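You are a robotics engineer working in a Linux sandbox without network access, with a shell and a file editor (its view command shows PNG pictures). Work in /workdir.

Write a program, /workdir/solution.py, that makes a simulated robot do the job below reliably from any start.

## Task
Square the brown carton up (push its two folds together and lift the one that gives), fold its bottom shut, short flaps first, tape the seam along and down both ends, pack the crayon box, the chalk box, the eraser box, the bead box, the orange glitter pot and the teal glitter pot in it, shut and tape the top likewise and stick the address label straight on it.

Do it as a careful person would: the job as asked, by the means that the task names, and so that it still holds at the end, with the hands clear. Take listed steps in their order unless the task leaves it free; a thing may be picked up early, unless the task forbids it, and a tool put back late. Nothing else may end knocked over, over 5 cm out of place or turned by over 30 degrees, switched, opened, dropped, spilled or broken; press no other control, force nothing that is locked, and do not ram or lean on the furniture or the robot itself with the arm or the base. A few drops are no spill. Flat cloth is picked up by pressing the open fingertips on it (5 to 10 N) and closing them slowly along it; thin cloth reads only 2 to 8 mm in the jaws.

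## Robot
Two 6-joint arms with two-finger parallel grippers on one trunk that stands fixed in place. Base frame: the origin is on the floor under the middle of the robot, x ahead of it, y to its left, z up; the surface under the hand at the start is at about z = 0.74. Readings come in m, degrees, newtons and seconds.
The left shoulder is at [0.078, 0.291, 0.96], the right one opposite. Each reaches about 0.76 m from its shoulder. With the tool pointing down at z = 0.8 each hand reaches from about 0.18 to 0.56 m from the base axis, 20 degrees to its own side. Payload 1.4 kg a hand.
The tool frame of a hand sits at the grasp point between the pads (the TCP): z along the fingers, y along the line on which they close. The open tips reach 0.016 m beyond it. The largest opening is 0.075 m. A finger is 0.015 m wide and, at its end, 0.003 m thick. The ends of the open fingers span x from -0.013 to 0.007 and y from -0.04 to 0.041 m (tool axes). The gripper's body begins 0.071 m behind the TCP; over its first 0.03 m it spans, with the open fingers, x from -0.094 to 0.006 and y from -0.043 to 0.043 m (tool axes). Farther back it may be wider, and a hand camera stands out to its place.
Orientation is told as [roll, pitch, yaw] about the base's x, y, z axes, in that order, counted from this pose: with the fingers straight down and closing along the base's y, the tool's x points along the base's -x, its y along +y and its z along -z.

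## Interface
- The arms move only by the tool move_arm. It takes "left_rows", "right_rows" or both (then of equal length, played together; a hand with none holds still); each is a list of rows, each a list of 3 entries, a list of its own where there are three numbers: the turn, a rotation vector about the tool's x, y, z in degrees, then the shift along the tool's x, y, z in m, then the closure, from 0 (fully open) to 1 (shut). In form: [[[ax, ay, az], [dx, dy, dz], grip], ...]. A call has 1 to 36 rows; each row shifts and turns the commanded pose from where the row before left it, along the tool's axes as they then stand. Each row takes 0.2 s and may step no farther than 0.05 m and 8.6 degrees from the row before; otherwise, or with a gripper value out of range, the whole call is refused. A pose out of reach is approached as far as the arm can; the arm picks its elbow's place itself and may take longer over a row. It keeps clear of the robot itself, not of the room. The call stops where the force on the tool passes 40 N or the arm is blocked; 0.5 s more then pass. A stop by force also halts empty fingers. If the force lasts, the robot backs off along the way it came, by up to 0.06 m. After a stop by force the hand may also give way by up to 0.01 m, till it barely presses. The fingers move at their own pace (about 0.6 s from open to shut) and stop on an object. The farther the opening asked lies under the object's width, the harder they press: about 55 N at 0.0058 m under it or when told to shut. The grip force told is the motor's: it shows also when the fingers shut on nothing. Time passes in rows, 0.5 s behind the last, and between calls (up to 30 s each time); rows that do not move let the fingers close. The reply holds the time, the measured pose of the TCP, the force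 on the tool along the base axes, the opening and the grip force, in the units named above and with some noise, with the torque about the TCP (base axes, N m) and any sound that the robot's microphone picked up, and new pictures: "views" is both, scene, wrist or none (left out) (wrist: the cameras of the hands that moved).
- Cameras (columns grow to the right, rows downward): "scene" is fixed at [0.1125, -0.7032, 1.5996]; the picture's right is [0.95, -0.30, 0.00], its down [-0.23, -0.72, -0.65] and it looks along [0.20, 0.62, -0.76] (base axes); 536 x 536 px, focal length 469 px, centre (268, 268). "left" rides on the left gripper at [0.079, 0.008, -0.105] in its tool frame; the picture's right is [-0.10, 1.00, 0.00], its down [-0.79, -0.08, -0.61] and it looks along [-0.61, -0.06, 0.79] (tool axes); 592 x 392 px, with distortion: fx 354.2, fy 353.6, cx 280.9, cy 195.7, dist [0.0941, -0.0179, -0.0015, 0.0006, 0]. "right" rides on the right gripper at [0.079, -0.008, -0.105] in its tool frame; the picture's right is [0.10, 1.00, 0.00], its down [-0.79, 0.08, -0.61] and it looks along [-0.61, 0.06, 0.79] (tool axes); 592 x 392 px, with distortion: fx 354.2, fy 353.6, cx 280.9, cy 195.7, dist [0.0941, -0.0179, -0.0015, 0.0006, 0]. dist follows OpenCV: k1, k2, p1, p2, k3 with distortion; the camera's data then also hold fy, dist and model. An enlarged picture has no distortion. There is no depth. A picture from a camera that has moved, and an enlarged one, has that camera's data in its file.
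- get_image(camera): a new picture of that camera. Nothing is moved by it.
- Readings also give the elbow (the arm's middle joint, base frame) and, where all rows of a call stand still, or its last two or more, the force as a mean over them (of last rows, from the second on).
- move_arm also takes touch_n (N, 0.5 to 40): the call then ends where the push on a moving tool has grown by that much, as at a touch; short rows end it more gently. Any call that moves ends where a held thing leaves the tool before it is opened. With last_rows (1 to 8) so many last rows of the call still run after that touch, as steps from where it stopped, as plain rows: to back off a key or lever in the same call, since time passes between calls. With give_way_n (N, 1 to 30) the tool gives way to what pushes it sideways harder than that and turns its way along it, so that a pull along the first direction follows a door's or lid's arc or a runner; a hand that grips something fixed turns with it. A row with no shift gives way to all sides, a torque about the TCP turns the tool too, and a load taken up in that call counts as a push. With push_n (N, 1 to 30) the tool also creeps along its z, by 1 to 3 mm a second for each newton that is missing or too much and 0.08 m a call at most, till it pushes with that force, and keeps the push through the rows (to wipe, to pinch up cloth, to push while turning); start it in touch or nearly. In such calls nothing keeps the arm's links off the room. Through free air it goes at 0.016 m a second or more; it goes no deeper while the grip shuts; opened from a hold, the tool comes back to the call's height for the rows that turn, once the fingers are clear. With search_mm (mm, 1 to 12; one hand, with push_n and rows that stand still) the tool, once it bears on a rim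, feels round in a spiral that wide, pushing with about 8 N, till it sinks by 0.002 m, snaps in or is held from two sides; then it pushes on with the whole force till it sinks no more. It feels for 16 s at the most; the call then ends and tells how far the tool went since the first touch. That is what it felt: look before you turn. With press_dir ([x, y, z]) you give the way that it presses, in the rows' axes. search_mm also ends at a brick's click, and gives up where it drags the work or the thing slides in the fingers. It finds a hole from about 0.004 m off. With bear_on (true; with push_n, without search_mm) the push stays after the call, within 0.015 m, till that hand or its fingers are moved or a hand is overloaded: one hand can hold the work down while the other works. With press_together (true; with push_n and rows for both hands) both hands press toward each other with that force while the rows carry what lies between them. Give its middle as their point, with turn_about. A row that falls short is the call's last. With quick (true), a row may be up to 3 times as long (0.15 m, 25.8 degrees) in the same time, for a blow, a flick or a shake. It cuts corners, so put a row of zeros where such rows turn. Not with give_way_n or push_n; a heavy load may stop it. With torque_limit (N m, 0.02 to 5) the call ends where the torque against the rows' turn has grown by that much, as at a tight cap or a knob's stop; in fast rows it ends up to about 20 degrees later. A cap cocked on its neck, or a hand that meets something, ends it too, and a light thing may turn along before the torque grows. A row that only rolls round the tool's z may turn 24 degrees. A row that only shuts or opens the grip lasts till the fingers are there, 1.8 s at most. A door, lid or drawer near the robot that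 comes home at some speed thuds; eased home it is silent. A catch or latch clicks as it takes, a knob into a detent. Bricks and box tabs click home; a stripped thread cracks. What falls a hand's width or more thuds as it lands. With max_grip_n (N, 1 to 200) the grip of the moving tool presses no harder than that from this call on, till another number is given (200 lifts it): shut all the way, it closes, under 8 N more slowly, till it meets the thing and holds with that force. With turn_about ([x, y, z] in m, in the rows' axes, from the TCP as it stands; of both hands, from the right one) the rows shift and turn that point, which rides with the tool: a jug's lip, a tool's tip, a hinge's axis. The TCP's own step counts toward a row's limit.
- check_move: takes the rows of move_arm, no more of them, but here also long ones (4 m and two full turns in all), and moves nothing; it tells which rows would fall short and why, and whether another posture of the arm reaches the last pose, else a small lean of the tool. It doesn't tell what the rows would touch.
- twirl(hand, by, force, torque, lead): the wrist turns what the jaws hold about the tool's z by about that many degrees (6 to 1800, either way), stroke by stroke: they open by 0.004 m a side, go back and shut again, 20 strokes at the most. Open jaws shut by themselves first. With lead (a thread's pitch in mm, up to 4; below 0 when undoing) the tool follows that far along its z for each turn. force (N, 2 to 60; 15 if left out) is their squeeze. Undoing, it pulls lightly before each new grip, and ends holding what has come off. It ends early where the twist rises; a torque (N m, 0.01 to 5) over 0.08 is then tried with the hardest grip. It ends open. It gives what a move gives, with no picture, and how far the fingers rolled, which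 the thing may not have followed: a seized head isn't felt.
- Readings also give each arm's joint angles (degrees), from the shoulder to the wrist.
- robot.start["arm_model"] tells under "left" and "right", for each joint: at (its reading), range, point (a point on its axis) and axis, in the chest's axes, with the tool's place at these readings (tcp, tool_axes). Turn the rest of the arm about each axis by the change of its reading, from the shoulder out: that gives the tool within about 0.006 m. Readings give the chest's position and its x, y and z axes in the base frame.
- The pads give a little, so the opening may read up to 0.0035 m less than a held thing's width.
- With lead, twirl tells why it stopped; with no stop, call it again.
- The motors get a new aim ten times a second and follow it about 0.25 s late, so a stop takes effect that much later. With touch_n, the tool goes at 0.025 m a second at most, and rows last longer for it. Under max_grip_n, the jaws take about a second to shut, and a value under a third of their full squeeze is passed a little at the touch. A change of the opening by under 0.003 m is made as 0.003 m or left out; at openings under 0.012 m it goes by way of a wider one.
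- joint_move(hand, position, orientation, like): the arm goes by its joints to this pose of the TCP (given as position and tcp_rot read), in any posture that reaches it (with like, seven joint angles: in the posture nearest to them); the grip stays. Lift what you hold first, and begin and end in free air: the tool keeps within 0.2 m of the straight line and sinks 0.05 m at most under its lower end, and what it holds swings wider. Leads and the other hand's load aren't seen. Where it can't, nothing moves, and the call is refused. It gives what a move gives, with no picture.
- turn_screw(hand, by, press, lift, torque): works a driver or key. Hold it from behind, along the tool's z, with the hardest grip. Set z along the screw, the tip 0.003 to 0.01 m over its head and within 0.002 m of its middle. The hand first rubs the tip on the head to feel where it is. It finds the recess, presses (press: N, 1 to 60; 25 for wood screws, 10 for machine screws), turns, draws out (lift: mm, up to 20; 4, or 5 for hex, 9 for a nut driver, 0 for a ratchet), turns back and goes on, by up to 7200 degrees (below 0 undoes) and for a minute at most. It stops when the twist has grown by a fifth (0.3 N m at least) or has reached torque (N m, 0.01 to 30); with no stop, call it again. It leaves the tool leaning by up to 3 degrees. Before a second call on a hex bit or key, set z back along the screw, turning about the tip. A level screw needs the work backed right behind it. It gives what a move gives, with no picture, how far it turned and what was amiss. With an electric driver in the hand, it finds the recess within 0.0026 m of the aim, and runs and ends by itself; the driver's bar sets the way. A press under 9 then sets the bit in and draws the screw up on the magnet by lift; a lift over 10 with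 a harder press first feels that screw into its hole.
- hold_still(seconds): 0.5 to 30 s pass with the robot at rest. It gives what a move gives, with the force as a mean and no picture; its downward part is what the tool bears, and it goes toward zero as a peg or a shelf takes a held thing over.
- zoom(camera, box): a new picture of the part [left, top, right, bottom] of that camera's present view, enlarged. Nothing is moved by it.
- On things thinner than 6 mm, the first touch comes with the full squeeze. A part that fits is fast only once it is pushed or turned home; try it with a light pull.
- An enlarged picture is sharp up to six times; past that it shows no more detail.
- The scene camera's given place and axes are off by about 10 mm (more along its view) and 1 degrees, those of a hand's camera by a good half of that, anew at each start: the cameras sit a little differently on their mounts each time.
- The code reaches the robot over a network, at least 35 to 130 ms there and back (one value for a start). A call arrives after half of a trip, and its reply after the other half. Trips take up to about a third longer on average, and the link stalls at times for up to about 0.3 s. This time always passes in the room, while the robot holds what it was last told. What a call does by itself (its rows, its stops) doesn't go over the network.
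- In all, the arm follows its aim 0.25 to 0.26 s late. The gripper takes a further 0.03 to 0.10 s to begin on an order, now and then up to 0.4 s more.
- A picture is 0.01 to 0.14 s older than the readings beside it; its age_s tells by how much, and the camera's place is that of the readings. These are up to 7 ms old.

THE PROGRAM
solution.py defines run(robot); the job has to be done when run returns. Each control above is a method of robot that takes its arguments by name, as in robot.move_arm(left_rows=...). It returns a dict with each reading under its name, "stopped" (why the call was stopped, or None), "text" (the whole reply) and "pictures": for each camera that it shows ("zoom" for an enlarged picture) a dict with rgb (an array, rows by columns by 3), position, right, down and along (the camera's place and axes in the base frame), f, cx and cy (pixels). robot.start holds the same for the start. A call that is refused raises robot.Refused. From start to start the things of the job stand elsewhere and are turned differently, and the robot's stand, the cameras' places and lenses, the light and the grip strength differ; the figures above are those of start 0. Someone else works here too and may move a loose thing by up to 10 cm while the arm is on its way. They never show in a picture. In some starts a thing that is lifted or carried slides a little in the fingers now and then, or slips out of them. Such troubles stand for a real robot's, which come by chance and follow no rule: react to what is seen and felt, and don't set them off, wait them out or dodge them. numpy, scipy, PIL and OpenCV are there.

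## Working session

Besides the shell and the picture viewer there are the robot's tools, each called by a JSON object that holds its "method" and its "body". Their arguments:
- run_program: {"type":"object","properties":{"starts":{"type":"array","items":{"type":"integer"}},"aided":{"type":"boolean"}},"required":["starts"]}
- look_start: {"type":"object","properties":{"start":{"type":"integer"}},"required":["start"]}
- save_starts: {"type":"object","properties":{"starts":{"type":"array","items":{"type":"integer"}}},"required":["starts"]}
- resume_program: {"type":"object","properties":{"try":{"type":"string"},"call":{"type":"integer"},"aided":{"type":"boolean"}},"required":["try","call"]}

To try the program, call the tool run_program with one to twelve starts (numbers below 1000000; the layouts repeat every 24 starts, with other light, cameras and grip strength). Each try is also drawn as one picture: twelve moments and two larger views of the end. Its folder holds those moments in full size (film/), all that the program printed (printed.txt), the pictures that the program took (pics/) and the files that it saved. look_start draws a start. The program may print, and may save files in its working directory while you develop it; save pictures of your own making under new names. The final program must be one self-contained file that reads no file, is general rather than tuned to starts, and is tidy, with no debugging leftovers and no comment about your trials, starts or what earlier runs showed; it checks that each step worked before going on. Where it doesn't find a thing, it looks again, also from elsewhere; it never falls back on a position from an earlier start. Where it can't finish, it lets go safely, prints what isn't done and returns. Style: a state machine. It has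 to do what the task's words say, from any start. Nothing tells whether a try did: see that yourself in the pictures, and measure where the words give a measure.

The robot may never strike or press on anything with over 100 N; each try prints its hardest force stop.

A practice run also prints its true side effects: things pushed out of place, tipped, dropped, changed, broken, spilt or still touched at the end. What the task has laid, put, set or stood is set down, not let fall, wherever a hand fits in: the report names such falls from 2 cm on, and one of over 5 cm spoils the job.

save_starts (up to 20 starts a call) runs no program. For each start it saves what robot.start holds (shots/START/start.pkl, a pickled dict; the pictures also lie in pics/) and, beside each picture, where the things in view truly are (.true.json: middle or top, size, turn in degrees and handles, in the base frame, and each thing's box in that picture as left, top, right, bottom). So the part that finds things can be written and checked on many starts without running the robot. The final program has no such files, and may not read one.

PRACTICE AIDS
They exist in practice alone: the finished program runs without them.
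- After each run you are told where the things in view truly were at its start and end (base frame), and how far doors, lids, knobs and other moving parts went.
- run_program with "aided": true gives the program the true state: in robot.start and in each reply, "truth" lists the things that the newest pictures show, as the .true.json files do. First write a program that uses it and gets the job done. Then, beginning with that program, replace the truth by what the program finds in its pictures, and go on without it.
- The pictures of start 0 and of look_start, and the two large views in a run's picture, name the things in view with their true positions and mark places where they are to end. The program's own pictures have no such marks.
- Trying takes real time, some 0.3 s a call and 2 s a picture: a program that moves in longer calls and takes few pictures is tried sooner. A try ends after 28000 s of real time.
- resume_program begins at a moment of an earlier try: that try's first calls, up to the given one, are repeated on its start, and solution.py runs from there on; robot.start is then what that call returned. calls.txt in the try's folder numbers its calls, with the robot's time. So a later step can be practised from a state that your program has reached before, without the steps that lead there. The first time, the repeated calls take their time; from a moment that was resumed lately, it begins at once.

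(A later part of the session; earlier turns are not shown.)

```bash
cd /workdir; cat src/g7_see.py
```

```text
# ---------------------------------------------------------------- finding things
#
# A thing is found by painting its outline over a picture and moving it until it covers its own colours.

def tint(own, otherwise=0.3):
    """Evidence for a thing in each pixel: 1 for its own colour, -1 for the table's."""
    return lambda rgb: np.where(own(rgb), 1, np.where(is_table(rgb), -1, otherwise)).astype(np.float32)


def hued(hues, saturations, values=(45, 999)):
    return lambda rgb: coloured(rgb, hues, saturations, values)


def is_bright_green(rgb):
    return coloured(rgb, (105, 160), (.28, 1)) & (rgb[..., 1] - (rgb[..., 0] + rgb[..., 2]) / 2 > 41)


def is_white(rgb):
    return coloured(rgb, (0, 360), (0, .2), (135, 999)) & ~is_table(rgb)


def drum(x, y, radius, low, high):
    return np.array([vec(x + radius * cos(a), y + radius * sin(a), z) for a in range(0, 360, 20) for z in (low, high)])


def brick(low, high, frame=BASE):
    return corners_of(block(frame, low, high))


# A look has layers, each a tint and the convex parts that have it, and the ways that the thing may be turned.
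Look = namedtuple("Look", "layers yaws")
COLOURS = {"crayon box": hued((41, 70), (.38, 1)), "chalk box": is_bright_green,
           "eraser box": hued((250, 285), (.25, 1)), "bead box": hued((318, 352), (.14, .6)),
           "orange glitter pot": hued((14, 35), (.57, 1), (150, 999)), "teal glitter pot": hued((174, 196), (.42, 1))}
CARD_FACE = Pose(np.zeros(3), rot(Y, 25))
LOOKS = {name: Look([(tint(COLOURS[name]), [drum(0, 0, good.size[0] / 2, 0, good.size[2]) if is_round(good) else rim(good)])],
                    [0] if is_round(good) else range(0, 180, 10)) for name, good in GOODS.items()}
LOOKS["gun"] = Look([(tint(hued((348, 372), (.42, 1)), -.6),
                      [drum(.032, .009, .034, .052, .056), brick((-.153, -.028, .013), (-.028, -.006, .045))])], range(0, 360, 8))
LOOKS["feeder"] = Look([(tint(hued((190, 260), (.08, .6), (10, 130)), 0), [brick((-.031, -.058, 0), (.083, .058, .072))]),
                        (tint(is_white, -.6), [brick((*-LABEL / 2, .075), (*LABEL / 2, .075))])], range(0, 360, 10))
LOOKS["card"] = Look([(tint(is_white, .5), [brick((0, -.21, 0), (.003, .21, .297), CARD_FACE)])], range(-40, 41, 10))
BOARD = tint(hued((14, 50), (.24, .9), (25, 999)), -.1)

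Fit = namedtuple("Fit", "found own contrast seen")
UNSEEN = Fit(None, 0.0, 0.0, 0.0)


class View:
    """A picture redrawn round a point, as evidence for the layers of a look."""

    SIZE = 200

    def __init__(self, camera, middle, radius, tints):
        away = middle - camera.pose.p
        self.pose = Pose(camera.pose.p, axes(away, x=camera.pose.R[:, 0]))
        self.f = self.SIZE / 2 * np.sqrt(max(dot(away, away) / radius ** 2 - 1, .7))
        across = (np.arange(self.SIZE) - (self.SIZE - 1) / 2) / self.f
        spots = self.pose @ np.stack(np.broadcast_arrays(across, across[:, None], 1.0), -1)
        self.rgb, self.seen = camera.colours(spots)
        self.evidence = [test(self.rgb) * self.seen for test in tints]

    def project(self, points):
        local = self.pose.local(points)
        return local[..., :2] * (self.f / np.maximum(local[..., 2:], .02)) + (self.SIZE - 1) / 2

    def masks(self, layers):
        picture = np.zeros((self.SIZE, self.SIZE), np.uint8)
        for number, parts in enumerate(layers, 1):
            for part in parts:
                cv2.fillConvexPoly(picture, cv2.convexHull((16 * self.project(part) + .5).astype(np.int32)), number, shift=4)
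        return [(picture == number + 1).view(np.uint8) for number in range(len(layers))]

    def score(self, layers):
        return sum(cv2.mean(evidence, mask)[0] * cv2.countNonZero(mask)
                   for evidence, mask in zip(self.evidence, self.masks(layers)))

    def evidence_round(self, layers):
        """For the last layer: the evidence within its outline and round it, and how much of it is seen."""
        mask = self.masks(layers)[-1]
        ring = cv2.dilate(mask, np.ones((17, 17), np.uint8)) > cv2.dilate(mask, np.ones((5, 5), np.uint8))
        within = self.evidence[-1][(mask > 0) & self.seen]
        return within, self.evidence[-1][ring & self.seen], len(within) / max(mask.sum(), 1)


def judged(views, found, layers):
    within, ring, seen = zip(*(view.evidence_round(layers) for view in views))
    within, ring = np.concatenate(within), np.concatenate(ring)
    if min(len(within), len(ring)) < 20:
        return UNSEEN
    return Fit(found, (within == 1).mean(), within.mean() - ring.mean(), sum(seen))


def search(score, spread, rounds=20):
    """The numbers with the highest score, sought at random in a cloud that narrows round the best ones."""
    random, size = np.random.default_rng(0), 12 + 4 * len(spread)
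    weights = np.log(size // 4 + .5) - np.log(np.arange(1, size // 4 + 1))
    weights /= weights.sum()
    best, cloud = np.zeros(len(spread)), np.diag(np.square(spread) + 1e-14)
    for _ in range(rounds):
        steps = random.normal(size=(size, len(spread))) @ np.linalg.cholesky(cloud).T
        good = steps[np.argsort([-score(best + step) for step in steps])[:len(weights)]]
        best, cloud = best + weights @ good, .5 * cloud + .5 * good.T @ (good * weights[:, None])
    return best


def layers_at(look, place):
    return [[place @ part for part in parts] for _, parts in look.layers]


def views_of(cameras, points, margin, tints):
    middle = (points.min(0) + points.max(0)) / 2
    return [View(camera, middle, np.linalg.norm(points - middle, axis=1).max() + margin, tints) for camera in cameras]


def locate(cameras, look, place, spread=.01, turns=(0,)):
    """Where a thing lies that is near a place, turned from it by about one of these angles."""
    anchor = place @ look.layers[0][1][0].mean(0)
    starts = [place.turned(rot(Z, turn), anchor) for turn in turns]
    points = np.vstack([part for start in starts for parts in layers_at(look, start) for part in parts])
    views = views_of(cameras, points, .01 + 2 * spread, [test for test, _ in look.layers])

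    def score(place):
        return sum(view.score(layers_at(look, place)) for view in views)

    def varied(x):
        return start.turned(rot(Z, x[2]), anchor).shifted(vec(x[0], x[1], 0))

    start = max(starts, key=score)
    found = varied(search(lambda x: score(varied(x)), (spread, spread, 8.0 * (len(look.yaws) > 1))))
    return judged(views, found, layers_at(look, found))


def spot(camera, look):
    """The likeliest place of a thing anywhere in a picture."""
    test, (part, *_) = look.layers[0]
    anchor, step = part.mean(0), .002
    size = np.sqrt(part[:, :2].var(0).mean())
    points = grid((.1, -.75), (1.05, .75), step, TABLE + (part[:, 2].max() + anchor[2]) / 2)
    colours, seen = camera.colours(points)
    own = cv2.resize(((test(colours) == 1) & seen).astype(np.float32), None, fx=.5, fy=.5, interpolation=cv2.INTER_AREA)
    points = points[:2 * own.shape[0]:2, :2 * own.shape[1]:2]
    density = cv2.GaussianBlur(own, (0, 0), .35 * size / step) - cv2.GaussianBlur(own, (0, 0), size / step)
    fits = []
    for _ in range(3):
        at = points[np.unravel_index(density.argmax(), density.shape)]
        density[np.linalg.norm(points - at, axis=-1) < 2 * size] = 0
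        fit = locate([camera], look, level(*(at - anchor)[:2], TABLE, 0), size / 3, look.yaws)
        fits.append(fit if fit is UNSEEN else locate([camera], look, fit.found, size / 6, (0, 90)[:1 + (len(look.yaws) == 18)]))
    return max(fits, key=lambda fit: fit.own * fit.contrast * min(fit.seen / .4, 1))


def table_top(camera):
    """The corners of what a picture shows of the table."""
    points = grid((.1, -.9), (1.3, .9), .005, TABLE)
    colours, seen = camera.colours(points)
    pieces, _ = ndimage.label(ndimage.binary_opening(is_table(colours) & seen, iterations=3))
    sizes = np.bincount(pieces.ravel())
    green = points[(pieces > 0) & (sizes[pieces] > 400)][:, :2]
    return cv2.convexHull(green.astype(np.float32))[:, 0]


def grounded(carton):
    return carton._replace(pose=carton.pose.shifted((TABLE - panel_corners(carton)[..., 2].min()) * Z))


def panel_corners(carton):
    return np.array([corners_of(panel) for panel in carton.panels])


def open_edges(carton, eye):
    """Points on the edges of the upper flaps and on the corners of the walls, their directions,
    which of them lie on a cut edge that shows the board's flutes, and which are in sight."""
    panels = carton.panels
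    frames, halves = stack([panel.pose for panel in panels]), np.array([panel.half for panel in panels])
    along = np.linspace(-.85, .85, 6)
    spots = vec(*[(0, t, 1) for t in np.linspace(-.9, .9, 20)], *[(0, s, t) for s in (1, -1) for t in along])
    points = frames.p[:8, None] + np.einsum("nij,nkj->nki", frames.R[:8], spots * halves[:8, None])
    directions = np.where(spots[:, 2:] == 1, frames.R[:8, None, :, 1], frames.R[:8, None, :, 2])
    points, directions = points.reshape(-1, 3), directions.reshape(-1, 3)
    start, end = (np.einsum("nji,nkj->nki", frames.R, p - frames.p[:, None]) for p in (points, eye[None]))
    part = start[..., :1] / (start[..., :1] - end[..., :1] + 1e-9)
    crossed = (np.abs(start + part * (end - start))[..., 1:] < halves[:, None, 1:]).all(-1)
    cut = np.outer(np.arange(8) > 3, spots[:, 2] == 1).ravel()
    return points, directions, cut, ~(crossed & (np.abs(start[..., 0]) > .005) & (part[..., 0] > 0)).any(0)


def locate_carton(cameras, carton, spread=.012, turn=6.0, shear=0.0, bend=(6.0,) * 4):
    """The carton as it stands or lies, from a guess and how far its place, corner and upper flaps may be off."""
    views = views_of(cameras, panel_corners(carton).reshape(-1, 3), .015 + 2 * spread, [BOARD])
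    slopes = [np.dstack(np.gradient(cv2.GaussianBlur(np.log(view.rgb.sum(-1) + 30), (0, 0), .9))[::-1]) * view.seen[..., None]
              for view in views]
    spreads = vec(spread, spread, turn, shear, *bend)

    def varied(x):
        pose = carton.pose.turned(rot(Z, x[2]), carton.pose.p).shifted(vec(x[0], x[1], 0))
        return grounded(Carton(pose, np.clip(carton.corner + x[3], 2, 135), tuple(np.clip(carton.upper + x[4:], -40, 100)), carton.lower))

    def score(x, sharp=0.0):
        guess = varied(x)
        total = sum(view.score([panel_corners(guess)]) for view in views) - 12 * np.sum(np.log1p((x / (spreads + 1e-6)) ** 2 / 2))
        for view, slope in zip(views, slopes) if sharp else ():
            points, directions, cut, shown = open_edges(guess, view.pose.p)
            pixels = view.project(points)
            along = unit(view.project(points + .01 * directions) - pixels)
            there = cv2.remap(slope, pixels[None].astype(np.float32), None, cv2.INTER_LINEAR)[0]
            step, flutes = np.abs(dot(there, along[:, ::-1] * vec(-1, 1))), np.abs(dot(there, along)) * cut
            total += sharp * (np.minimum(step / .06, 1) + 1.5 * np.minimum(flutes / .04, 1)) @ shown
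        return total

    x = search(score, spreads, 16)
    for _ in range(3):
        before = x
        for side in np.argsort(bend)[::-1][:np.count_nonzero(bend)]:
            changes = [change for change in np.arange(-25, 101, 2.5) - carton.upper[side] if abs(change) <= 4 * bend[side]]
            x = max((x + (change - x[4 + side]) * np.eye(8)[4 + side] for change in changes), key=lambda x: score(x, 6))
        settled = np.abs(x - before).max() < 12
        fine = np.minimum(spreads, vec(.002, .002, 1, 1.5, 3, 3, 3, 3) * (1 if settled else 4))
        x = x + search(lambda step: score(x + step, 6), fine, 12)
        if settled:
            break
    return judged(views, varied(x), [panel_corners(varied(x))])


def tape_on(camera, points, across):
    """The part of these points on a face of the carton that show tape, which is less blue than the board beside it."""
    colours, seen = camera.colours(points + vec(-.052, 0, .052)[:, None, None] * across)
    blue = colours[..., 2] / (colours[..., 0] + 1)
    beside = np.where(seen, blue, 9)[::2].min(0)
    seen = seen[1] & (beside < 9)
    return (blue[1] < beside - .09)[seen].mean() if seen.mean() > .3 else np.nan


def tape_on_lid(camera, carton):
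    points = vec(*[(x, y, HINGE_HEIGHT[LEFT] + SKIN) for x in np.linspace(-.095, .095, 20) for y in (-.006, .006)])
    return tape_on(camera, carton.pose @ points, carton.pose.R[:, 1])


def tape_on_end(camera, carton, end):
    points = vec(*[(end * END, y, HINGE_HEIGHT[LEFT] - z) for y in np.linspace(-.012, .012, 5) for z in (.012, .017, .022)])
    return tape_on(camera, carton.pose @ points, carton.pose.R[:, 1])


def is_sure(fit, seen=.5):
    return fit.own > .15 and fit.contrast > .8 and fit.seen > seen


def outline_of(name, place):
    """The block that the arms keep away from."""
    if name in GOODS:
        return solid(GOODS[name], place)
    return {"gun": block(place, (-.155, -.065, 0), (.155, .065, .06)), "feeder": feeder_under(place.shifted(.075 * Z)),
            "card": block(place @ CARD_FACE, (0, -.21, 0), (.15, .21, .3))}[name]


class Eyes:
    """Knows where the things lie, and looks for them again when asked."""

    LOOKOUTS = (("left", .45, .35), ("right", .45, -.35), ("left", .6, .15), ("right", .6, -.1), ("left", .35, .1))

    def __init__(self, body):
        self.body, self.places, self.table = body, {}, None

    def on_table(self, points):
        """How far points lie within the table's edges."""
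        return inside(self.table, points)

    def note(self, name, place):
        self.places[name], self.body.things[name] = place, outline_of(name, place)
        return place

    def beside_carton(self, name, camera):
        """The picture, with what the carton may hide of one of the goods marked as unseen."""
        carton = self.body.things.get("carton")
        if name in GOODS and isinstance(carton, Carton):
            camera = camera.placed(camera.pose)
            camera.clear = camera.clear.copy()
            points = panel_corners(carton).reshape(-1, 3)
            if camera.pose.local(points)[:, 2].min() > .03:
                cv2.fillConvexPoly(camera.clear, cv2.convexHull(camera.project(points).astype(np.int32)), 0)
        return camera

    def overviews(self):
        """Pictures of the table: from the scene camera, and then from hands that are free to look round."""
        body = self.body
        body.park(*body.idle)
        camera = body.overview()
        if self.table is None:
            self.table = table_top(camera)
        yield camera.confine(self.table)
        for hand, x, y in self.LOOKOUTS:
            if hand in body.idle:
                camera = body.view(hand, vec(x, y, TABLE), .4)
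                body.park(hand)
                yield camera.confine(self.table)

    def seek(self, *names):
        """Look for things all over the table; give the names of those that were not found."""
        missing = list(names)
        for camera in self.overviews():
            for name in list(missing):
                fit = spot(self.beside_carton(name, camera), LOOKS[name]); seen(name, fit, [camera])
                if is_sure(fit, .4):
                    self.note(name, fit.found)
                    missing.remove(name)
            if not missing:
                break
        return missing

    def find(self, name):
        if self.seek(name):
            raise Trouble(f"the {name} is not to be seen")
        return self.places[name]

    def confirm(self, name, hand):
        """Whether a hand's camera, or else the scene camera, shows the thing about where it was; notes just where."""
        was, cameras = self.places[name], [self.body.picture(hand)]
        if name in GOODS:
            cameras.append(self.beside_carton(name, self.body.look(was.p, .12)))
        fit = locate(cameras, LOOKS[name], was, .006); seen(name, fit, cameras)
        if is_sure(fit, .2):
            return near(self.note(name, fit.found), was, .012, 8)
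        self.find(name)
        return False

    def flat(self, guess=None):
        """The frame of the flat carton: near a guess, or anywhere on the table."""
        body = self.body
        flat = guess and flat_from_edges([body.look(guess.p, .28)], guess)
        for camera in () if flat else self.overviews():
            flat = spot_flat(camera)
            close = flat and (body.look(flat.p, .28) if near(camera.pose, body.scene.pose, .1, 10) else camera)
            flat = flat and facing_of_flat(close, flat)
            flat = flat and (flat_from_edges([close], flat) or flat)
            if flat:
                break
        if not flat:
            raise Trouble("the flat carton is not to be seen")
        body.things["carton"] = moved(FLAT, flat); seen("flat", flat, [])
        return flat

    def glance(self, guess, hand, **doubt):
        """The carton as the scene camera and a hand's camera show it just now; the guess if they do not."""
        cameras = [self.body.picture(hand), self.body.look(guess.pose.p + .03 * Z, .26)]
        fit = locate_carton(cameras, guess, spread=.011, turn=4, **doubt); seen("carton", fit, cameras, guess, doubt)
        self.body.things["carton"] = fit.found if fit.own > .7 and fit.contrast > 1.3 else guess
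        return self.body.things["carton"]

    def carton(self, guesses, views=1, **doubt):
        """The carton as it is now, from the best of these guesses and at least so many views; None if it is like none."""
        body, guess = self.body, guesses[0]
        points = panel_corners(guess).reshape(-1, 3)
        body.things["carton"] = guess
        body.unblock(points)
        cameras = [body.look(points.mean(0), .26)]
        for hand in [None] + body.idle[::-1]:
            if hand:
                cameras.append(body.view(hand, guess.pose.p, .38, guess.pose.R @ vec(-SIDE[hand], 0, 1)))
                body.park(hand)
            if len(cameras) < min(views, 1 + len(body.idle)):
                continue
            fit = max((locate_carton(cameras, other, **doubt) for other in guesses), key=lambda fit: fit.own * fit.contrast); seen("carton", fit, cameras, guess, doubt)
            if fit.own > .75 and fit.contrast > 1.35 and fit.seen > .55:
                body.things["carton"] = fit.found
                return fit.found
        return None

    def tape_missing(self, carton):
        """Whether the seam or an end wall is seen to lack tape."""
        body = self.body
        parts = [tape_on_lid(body.look(carton.pose.p + .04 * Z, .15), carton)]
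        for hand, end in zip(HANDS, (-1, 1)):
            camera = body.view(hand, carton.pose @ vec(end * END, 0, .025), .24, carton.pose.R @ vec(end, 0, .5)); keep(camera, "tape_" + hand); dump(camera, "tape_" + hand, carton=carton)
            parts.append(tape_on_end(camera, carton, end))
            body.park(hand)
        log("  tape seen", np.round(parts, 2))
        return (np.array(parts) < (.92, .4, .4)).any()

    def in_carton(self, name, carton):
        """Whether the left hand's camera, from over the carton, shows one of the goods in it."""
        good, camera = GOODS[name], self.body.picture("left"); keep(camera, "in_" + name)
        colours, seen = camera.colours(carton.pose @ grid((-.1, -.07), (.1, .07), .003, FLOOR + good.goes_to[2] + good.size[2])); log("   in carton", (COLOURS[name](colours) & seen).sum(), seen.mean().round(2))
        return (COLOURS[name](colours) & seen).sum() > 8

    def label(self, place, slope=0.0):
        """The label near its place on the lid, sloping down to it by this much; None if it is not there."""
        sheet = brick((-LABEL[0], -LABEL[1] / 2, 0), (0, LABEL[1] / 2, 0), Pose(LABEL[0] / 2 * X, rot(Y, slope)))
        cameras = [self.body.look(place.p, .15)]
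        fit = locate(cameras, Look([(tint(is_white, -.6), [sheet])], (0, 180)), place, .012); seen("label", fit, cameras, place)
        return fit.found if fit.own > .5 and fit.seen > .3 else None

    def posture(self, guess):
        """The carton as it stands while it is being turned over. Its outline is the same either way up."""
        body = self.body
        body.park(*HANDS)
        cameras = [body.look(guess.pose.p, .32)]
        for hand in HANDS:
            cameras.append(body.view(hand, guess.pose.p, .42, vec(-.5, SIDE[hand], .8)))
            body.park(hand)
        for spread, turn in ((.02, 8), (.06, 25)):
            fits = [locate_carton(cameras, carton, spread, turn, bend=(0,) * 4) for carton in postures(guess)[:2]]; [seen("carton", fit, cameras, guess, {}) for fit in fits]
            fit = max(fits, key=lambda fit: fit.own * fit.contrast)
            if fit.own > .88 and fit.contrast > 1.55:
                upright = fit is fits[0] and not tape_on_lid(cameras[0], fit.found) > .5; log("  tape on lid", tape_on_lid(cameras[0], fit.found))
                body.things["carton"] = postures(fit.found)[2] if upright else fit.found
                return body.things["carton"]
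        raise Trouble("the carton is not as expected")
```

```bash
cd /workdir; cat src/g5_pack.py src/g3_tape.py src/g4_turn.py
```

```text
# ---------------------------------------------------------------- packing
#
# The hand with its camera is nearly as long as the carton. It lays the flat boxes in the far half, leaning
# far over and wholly inside, and stands the pots at the near end with its camera outside the near flap.

Good = namedtuple("Good", "size goes_to tilts")
Grip = namedtuple("Grip", "turn along height tilt skew lean")
FLOOR, DIVIDE = -.040, .004
GENTLE = 12
GOODS = {"crayon box": Good(vec(.092, .052, .02), vec(.047, -.027, 0), (34, 46)),
         "chalk box": Good(vec(.084, .044, .024), vec(.051, .031, 0), (34, 46)),
         "eraser box": Good(vec(.07, .045, .028), vec(.058, -.025, .02), (34, 46)),
         "bead box": Good(vec(.06, .04, .03), vec(.062, .03, .024), (34, 46)),
         "orange glitter pot": Good(vec(.038, .038, .042), vec(-.07, -.027, 0), (-6, 14)),
         "teal glitter pot": Good(vec(.038, .038, .042), vec(-.07, .027, 0), (-6, 14))}


def is_round(good):
    return good.size[0] == good.size[1]


def solid(good, place):
    return block(place, good.size * vec(-.5, -.5, 0), good.size * vec(.5, .5, 1))


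def rim(good):
    """Points round the bottom and the top of a thing."""
    if is_round(good):
        return np.array([vec(cos(a) / 2, sin(a) / 2, z) for a in range(0, 360, 45) for z in (0, 1)]) * good.size
    return corners_of(solid(good, BASE))


def gripping(grip):
    """The tool pose of a grip in the thing's frame. Closing jaws take the skew and the lean out of it."""
    return tip_at(rot(Z, grip.turn) @ vec(grip.along, 0, grip.height),
                  rot(Z, grip.turn + grip.skew) @ rot(X, grip.lean) @ pointing(0, grip.tilt))


def section(good, grip):
    """How much of the opening a thing takes up."""
    width = good.size[1] if grip.turn % 180 == 0 else good.size[0]
    return width / cos(grip.skew) + .015 * abs(sin(grip.skew))


def grips(good, to_pack):
    """All grips on a thing, or only those in which it can be packed."""
    length, _, height = good.size
    if is_round(good):
        return [Grip(turn, 0, .028 if tilt < 30 else .024, tilt, 0, 0)
                for turn in range(0, 360, 10) for tilt in range(0, 29 if to_pack else 57, 4)]
    ends = [length / 2 - .02] + ([] if to_pack else [0, .024 - length / 2])
    options = [Grip(turn, along, height / 2 - .003 + .0003 * abs(lean), tilt, skew, lean)
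               for turn in range(0, 360, 180 if to_pack else 90) for along in (ends if turn % 180 == 0 else [0])
               for tilt in range(26 if to_pack else 2, 51, 4) for skew in range(-30, 31, 6) for lean in range(-12, 13, 6)]
    return [grip for grip in options if section(good, grip) < .065]


def best_grip(body, name, place, to_pack):
    """The best grip on a thing where it lies, and the room that it leaves."""
    good = GOODS[name]
    options = grips(good, to_pack)
    around = [part for key, thing in body.things.items() if key != name for part in getattr(thing, "panels", [thing])]
    poses = stack([place @ gripping(grip) for grip in options])
    rooms = np.min([body.ease("left", poses.shifted(up * Z), around, width=opening(good), touched=[TABLE_TOP])
                    for up in (0, .06)], 0)
    liked = np.mean(good.tilts)
    best = np.argmin(crowding(rooms[:, None], 12) + [
        .5 * abs(grip.tilt - liked) + .03 * grip.skew ** 2 + .15 * grip.lean ** 2 for grip in options])
    log("  grip", name, to_pack, options[best], round(rooms[best]))
    return options[best], rooms[best]


def opening(good):
    return min(good.size[1] + .028, WIDEST)


def over_good(body, name, place, grip):
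    good = GOODS[name]
    body.approach("left", (place @ gripping(grip)).shifted(.06 * Z), closure(max(opening(good), section(good, grip) + .02)), 0)


def pick(body, name, place, grip):
    """From above a thing, take it up gently; tell whether the jaws hold it."""
    good, arm = GOODS[name], body.left
    pose = place @ gripping(grip)
    width = section(good, grip._replace(skew=0))
    body.move(left=pose.shifted((good.size[2] - grip.height + .008) * Z), speed=.1)
    body.settle("left")
    body.move(left=pose, speed=.06)
    body.settle("left", tries=1)
    body.shut("left", GENTLE)
    arms("shut", ["left"])
    del body.things[name]
    grip = grip._replace(skew=0, lean=0, height=grip.height + (arm.tip - pose @ TIP)[2])
    arm.carry(gripping(grip).inverse(), np.c_[rim(good), np.full(len(rim(good)), .002)], .4, good.size[2] / 2 * Z)
    body.move(left=pose.shifted(.06 * Z), speed=.1)
    return abs(arm.width - width) < .006


def release(body, pose):
    arm = body.left
    body.move(left=pose, speed=.05)
    body.settle("left", tries=1)
    arm.carry()
    body.move(left=[closure(arm.width + .014)] * 3, max_grip_n=200)


def set_aside(body, name, places):
    """Put the held thing down at the best of these places, turned so that it can be taken up for packing."""
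    good, arm = GOODS[name], body.left
    tool = arm.held.inverse()
    turn = heading(tool.R[:, 1]) - 90
    places = [level(x, y, TABLE, heading((x - .06, y - .3)) + swing - turn) for x, y in places for swing in (-30, 0, 30)]
    again = gripping(Grip(turn, good.size[0] / 2 - .02, good.size[2] / 2, np.mean(good.tilts), 0, 0))
    around = body.solids[1:]
    rooms = np.transpose([body.ease("left", stack([place @ pose for place in places]).shifted(up * Z), around, width=WIDEST)
                          for pose, up in ((tool, 0), (tool, .08), (again, 0))])
    best = np.argmin(crowding(rooms, 22) + [20 * norm(place.p - arm.tip) for place in places])
    place = places[best]
    log("  aside", place.p, round(place.yaw), ints(rooms[best]))
    body.travel("left", (place @ tool).shifted(.08 * Z))
    body.move(left=(place @ tool).shifted(.015 * Z), speed=.1)
    body.settle("left")
    release(body, place @ tool)
    body.things[name] = solid(good, place)
    body.move(left=arm.aimed.shifted(.07 * Z), speed=.1)
    return place


def way_in(body, carton, good):
    """Tool poses from the held thing's place in the carton up to above the flaps."""
    arm, sides = body.left, carton.walls + carton.flaps_up(None)
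    points = arm.held @ rim(good)
    middle = points.mean(0)
    turns = np.array([rot(Z, swing) @ rot(X, lean) @ pointing(0, tilt) for swing in range(-12, 13, 4)
                      for lean in range(-16, 17, 4) for tilt in np.linspace(*good.tilts, 5)])
    lowest = (turns @ (points - middle).T)[:, 2].min(1)
    tilted = np.degrees(np.arccos((turns @ arm.held.R)[:, 2, 2].clip(-1, 1)))
    shifts = vec(*[(x, y, z) for x in np.arange(-.012, .013, .003) for y in (-.006, -.003, 0, .003, .006)
                   for z in (np.arange(0, .03, .004) if is_round(good) else [0])])
    places = (good.goes_to + FLOOR * Z - lowest[:, None] * Z - turns @ middle)[:, None] + shifts
    poses = Pose(carton.pose @ places.reshape(-1, 3), carton.pose.R @ np.repeat(turns, len(shifts), 0))
    more = dict(obstacles=sides, width=arm.width + .014)
    rooms = body.ease("left", poses, **more)
    across = places[:, :, 1:2] + (turns @ points.T)[:, None, 1]
    over_the_middle = np.maximum(np.sign(good.goes_to[1]) * (DIVIDE - across), 0).max(-1)
    best = np.argmin(crowding(rooms[:, None], 13) + (.08 * tilted[:, None] ** 2 + (1500 * over_the_middle) ** 2
                                                     + np.abs(shifts) @ vec(300, 300, 2500)).ravel())
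    way = [Pose(poses.p[best], poses.R[best])]
    log("  in", ints(1000 * carton.pose.local(way[0] @ TIP)), "room", round(rooms[best]), "tilted", round(tilted[best // len(shifts)]), "up", shifts[best % len(shifts)], "over %.0f yaw %.0f" % (1000 * over_the_middle.ravel()[best], wrap(heading((turns[best // len(shifts)] @ arm.held.R)[:, 0]), 180)), ints(100 * turns[best // len(shifts)][:, 2]))
    steps = vec(*[(x / 1000, y / 1000, .024) for x in range(-12, 13, 3) for y in range(-12, 13, 3)] * 2)
    tilts = np.repeat([0, 4], len(steps) // 2)
    while (way[-1] @ points)[:, 2].min() < carton.hinge(LEFT).p[2] + FLAP + .02:
        ahead = [tip_at(way[-1] @ TIP + part * steps @ carton.pose.R.T, Rotation.from_rotvec(
            -part * tilts[:, None] * carton.pose.R[:, 1], degrees=True).as_matrix() @ way[-1].R) for part in (1, .5, 1.5)]
        rooms = np.min([body.ease("left", poses, **more) for poses in ahead], 0)
        best = np.argmin(crowding(rooms[:, None], 24) + 300 * np.abs(steps).sum(1) + 2 * tilts)
        way.append(Pose(ahead[0].p[best], ahead[0].R[best]))
    return way


def put_in(body, carton, name):
    """Set the held thing down in the carton."""
    way = way_in(body, carton, GOODS[name])
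    body.travel("left", way[-1].shifted(.015 * Z))
    body.move(left=way[-1], speed=.08)
    body.settle("left"); dbg("above")
    body.move(left=way[-2:0:-1], speed=.06); dbg("in")
    if body.left.width < .012:
        raise Trouble(f"the {name} has slipped")
    release(body, way[0]); dbg("let go")
    body.move(left=way[1:], speed=.08)


# ---------------------------------------------------------------- the tape gun
#
# The gun's frame: x toward its nose, z up from the plate that it lies on. To tape, the hand must hold the
# handle with its camera toward the nose, which the wrist only manages once the gun has been laid askew.

ROLLER, ROLLER_RADIUS = vec(.143, -.05, .029), .012
GUN_BALLS = vec((.137, -.051, .014, .014), (.137, -.051, .042, .014), (.105, -.035, .028, .028), (.032, .009, .028, .056),
                (-.06, -.017, .029, .016), (-.1, -.017, .029, .016), (-.142, -.017, .029, .016))
END, LEG = LONG / 2 + SKIN, .042


def gun_grip(tilt, turn=0):
    return tip_at(vec(-.055, -.017, .005), rot(Y, -tilt) @ rot(Z, turn) @ DOWN)


REVERSED = gun_grip(10, 180)


def gun_room(gun, obstacles):
    return min((distance_to(box, gun @ GUN_BALLS[:, :3]) - GUN_BALLS[:, 3]).min() for box in obstacles)


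def grip_rooms(body, places, grips, obstacles=()):
    """For each place of the gun, the least room that the hand has for taking it in these grips."""
    return body.easiest("right", [[(place @ grip).shifted(up * Z) for grip in grips for up in (0, .07)] for place in places],
                        obstacles, width=.05)


def plain_grip(body, gun):
    """The most upright grip that reaches the gun where it lies."""
    grips = [gun_grip(tilt) for tilt in (10, 16, 22, 28)]
    return max(grips, key=lambda grip: min(grip_rooms(body, [gun], [grip])[0], 8))


def gun_rest(body, grip, obstacles, on_table):
    """A free place where the gun can be laid down in this grip and taken up in the reversed one."""
    places = [level(x, y, TABLE, yaw) for x in np.arange(.21, .6, .015) for y in np.arange(-.63, -.1, .015)
              for yaw in (*range(-100, -20, 5), *range(20, 111, 5))]
    places = [place for place in places if on_table(place @ vec((-.03, -.02, 0), (.05, .03, 0), (.06, -.04, 0))).min() > .005]
    places = [place for place, room in zip(places, grip_rooms(body, places, [grip, REVERSED])) if room > 6]
    balls = np.array([place @ GUN_BALLS[:, :3] for place in places])
    gaps = np.min([(distance_to(box, balls) - GUN_BALLS[:, 3]).min(1) for box in obstacles], 0)
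    rooms = grip_rooms(body, places, [grip, REVERSED], obstacles)
    best = np.argmax(np.minimum(1000 * gaps, 30) + np.minimum(rooms, 20) - 30 * ((gaps < .008) | (rooms < 6)))
    log("  gun rest", places[best].p, round(places[best].yaw), round(1000 * gaps[best]), round(rooms[best]))
    return places[best]


def over_gun(body, gun, grip):
    body.approach("right", (gun @ grip).shifted(.07 * Z), closure(.05), 0)


def holds_gun(body):
    return .014 < body.right.width < .028


def take_gun(body, gun, grip):
    """From above the gun, take it up; tell whether the jaws hold its handle."""
    pose, arm = gun @ grip, body.right
    body.move(right=pose.shifted(.025 * Z))
    body.settle("right")
    body.move(right=pose, speed=.05)
    body.settle("right", tries=1)
    body.move(right=[1, 1, 1, 1], max_grip_n=200); arms("gun", ["right"])
    if not holds_gun(body):
        body.move(right=[closure(.05)] * 3 + [pose.shifted(.07 * Z)])
        return False
    del body.things["gun"]
    arm.carry(arm.pose.inverse() @ gun, GUN_BALLS, 4.3, vec(.02, 0, .028))
    body.move(right=pose.shifted(.07 * Z), speed=.08)
    return holds_gun(body)


def lay_gun(body, gun):
    arm = body.right
    pose = gun @ arm.held.inverse()
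    body.travel("right", pose.shifted(.07 * Z))
    body.move(right=pose.shifted(.015 * Z), speed=.1)
    body.settle("right")
    body.move(right=pose, speed=.04)
    arm.carry()
    body.move(right=[pose] + [closure(.05)] * 3 + [pose.shifted(.07 * Z)], speed=.1)


class Taping:
    """The gun's way over a shut carton. In the seam's frame x runs from the far end to the near end and z is
    the height over the lid; the gun leans into the way that it goes."""

    def __init__(self, body, carton):
        self.body, self.arm = body, body.right
        self.seam = carton.pose @ level(0, 0, HINGE_HEIGHT[LEFT] + SKIN, 180)
        self.trim = np.zeros(3)
        self.arm.presses_at = self.arm.held @ ROLLER

    def pose(self, x, z, lean):
        R = np.column_stack([-sin(lean) * X - cos(lean) * Z, sin(lean) * Z - cos(lean) * X, Y])
        return self.seam @ Pose(vec(x, 0, z) + self.trim - R @ ROLLER, R) @ self.arm.held.inverse()

    @property
    def roller(self):
        return self.seam.local(self.arm.pose @ self.arm.presses_at)

    def roll(self, x, z, lean, push_x=0.0, push_z=0.0):
        """Go to a place, pressing. What the soft arm falls short of it across the push is added next time."""
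        push = vec(push_x, 0, push_z)
        self.body.move(right=(self.pose(x, z, lean), self.seam.R @ push), speed=.05)
        short = vec(x, 0, z) - self.roller
        self.trim = np.clip(self.trim + .6 * (short - dot(short, unit(push)) * unit(push)), -.025, .025)
        log("  #%d" % self.body.robot.calls, ints(vec(1000 * x, 1000 * z, lean, push_x, push_z)), ints(1000 * self.roller), "trim", ints(1000 * self.trim))
        if abs(self.roller[0]) < END - .005 and self.roller[2] < -.005:
            raise Trouble("the carton has given way to the gun")

    def begin(self):
        """Up the far wall, over its edge and on until the roller holds both flaps.

        The soft arm springs ahead from the edge. So the push turns downward as soon as the roller is up on it."""
        wall = -END - ROLLER_RADIUS
        self.body.approach("right", self.pose(wall - .03, -LEG, -15), None, 0)
        self.body.move(right=self.pose(wall - .014, -LEG, -15), speed=.05)
        self.body.settle("right")
        self.trim[2], self.body.heard = .008, ""
        self.roll(wall, -LEG, -15, 3)
        wall = self.roller[0]
        for z in (-LEG, -.031, -.022, -.015):
            self.roll(wall, z, -15, 5)
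        if "rip" not in self.body.heard:
            raise Trouble("the tape does not unwind")
        for step in range(20):
            x, _, z = self.roller
            wall = x if z < -.004 else wall
            if x > wall + .02:
                break
            if x < wall + .003:
                self.roll(wall, .003 * step - .011, -15, 3.5)
            else:
                self.trim[::2] = 0
                self.roll(x, z + .0005 * step, -15 + 300 * (x - wall), 3.5, np.interp(x - wall, (.008, .016), (-.7, -2)))
        self.trim[::2] = 0
        for x in np.linspace(self.roller[0] + .004, -.02, 4):
            self.roll(x, ROLLER_RADIUS, 25 + 250 * x, 0, -6)
            if self.roller[2] < -.005:
                raise Trouble("the roller has not got over the edge")

    def finish(self):
        """Along the seam, over the near edge and down the wall; then tip the blade into the tape."""
        for x in (.01, .045, .075, END - .01):
            self.roll(x, ROLLER_RADIUS, 25 + 250 * x, 0, -6)
        top = self.roller[2]
        for _ in range(12):
            x, _, z = self.roller
            if z < top - ROLLER_RADIUS - .005:
                break
            round_edge = np.degrees(np.arccos(np.clip(1 - (top - z - .002) / ROLLER_RADIUS, 0, 1)))
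            ahead = min(round_edge + 20, 90)
            self.roll(x + .007 * cos(ahead), z - .007 * sin(ahead), 52, -3 * sin(round_edge), -3 * cos(round_edge))
        wall, self.trim[0] = self.roller[0], 0
        for z in (-.015, -.03, -LEG):
            self.roll(wall, min(z, self.roller[2]), 52, -9)
        for lean in (38, 25):
            self.roll(wall, -LEG, lean, -7)
        self.body.move(right=[(self.pose(wall + .035, -.04, 25), FREE), self.pose(wall + .04, .05, 25)], speed=.08)

    def hold_down(self, carton):
        """Move the left hand from the seam to the left flap, to hold the carton against the gun."""
        ways = stack([self.pose(*key) for key in ((-.02, .012, 20), (.04, .012, 35), (.09, .012, 48), (.12, .01, 52), (.12, -LEG, 52))])
        put_finger(self.body, "left", [self.seam @ vec(0, -.06, .002)], carton, 18, self.arm.angles(ways))


# ---------------------------------------------------------------- tipping the carton over

AXLE = vec(-.06, 0, -.008)


def postures(carton):
    """The carton with its bottom taped: on its open flaps, on its end and on its bottom."""
    x, y, yaw = *carton.pose.p[:2], heading(carton.pose.R[:, 1]) - 90
    on_end = level(x, y, TABLE + LONG / 2 + SKIN, yaw) @ Pose(np.zeros(3), rot(Y, -90))
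    return standing(x, y, yaw, upper=SHUT), Carton(on_end, 90.0, OPEN, SHUT), standing(x, y, yaw, lower=SHUT)


def tip_over(body, carton):
    """Two fingertips on the long walls make an axle. Lifted by it the carton swings onto its end."""
    ground = level(*carton.pose.p[:2], TABLE, carton.pose.yaw)
    inward, start = ground.R[:, 1], ground.local(carton.pose @ AXLE)
    top = vec(-.015, 0, np.linalg.norm(carton.pose.local(corners_of(carton.hull))[:, ::2] - AXLE[::2], axis=1).max() + .035)
    end = vec(0, 0, LONG / 2 - AXLE[0] + .002)
    axles = ground @ np.vstack([np.linspace(start, top, 9), np.linspace(top, end, 6)])
    sweep = block(ground, (-.3, -SHORT / 2 - SKIN, 0), (.2, SHORT / 2 + SKIN, .3))
    ways, keys = {}, [0, 8, 9, 14]
    for hand in HANDS:
        points = axles + SIDE[hand] * (SHORT / 2 + SKIN + .001) * inward
        rooms = body.rooms(hand, points[keys], [TABLE_TOP] + body.surroundings, [[sweep]] * len(keys))
        turning = Slerp(keys, Rotation.from_matrix(smoothest(rooms - 6)))
        ways[hand] = [tip_at(point, turning(k).as_matrix()) for k, point in enumerate(points)]
        body.approach(hand, ways[hand][0].shifted(.022 * SIDE[hand] * inward), 1, 0)
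    body.move(ways["left"][0], ways["right"][0], speed=.04)
    body.clamp(ways["left"], ways["right"], 12)
    body.move(*([FREE, body.arms[hand].aimed.shifted(.025 * SIDE[hand] * inward)] for hand in HANDS), speed=.06)
```

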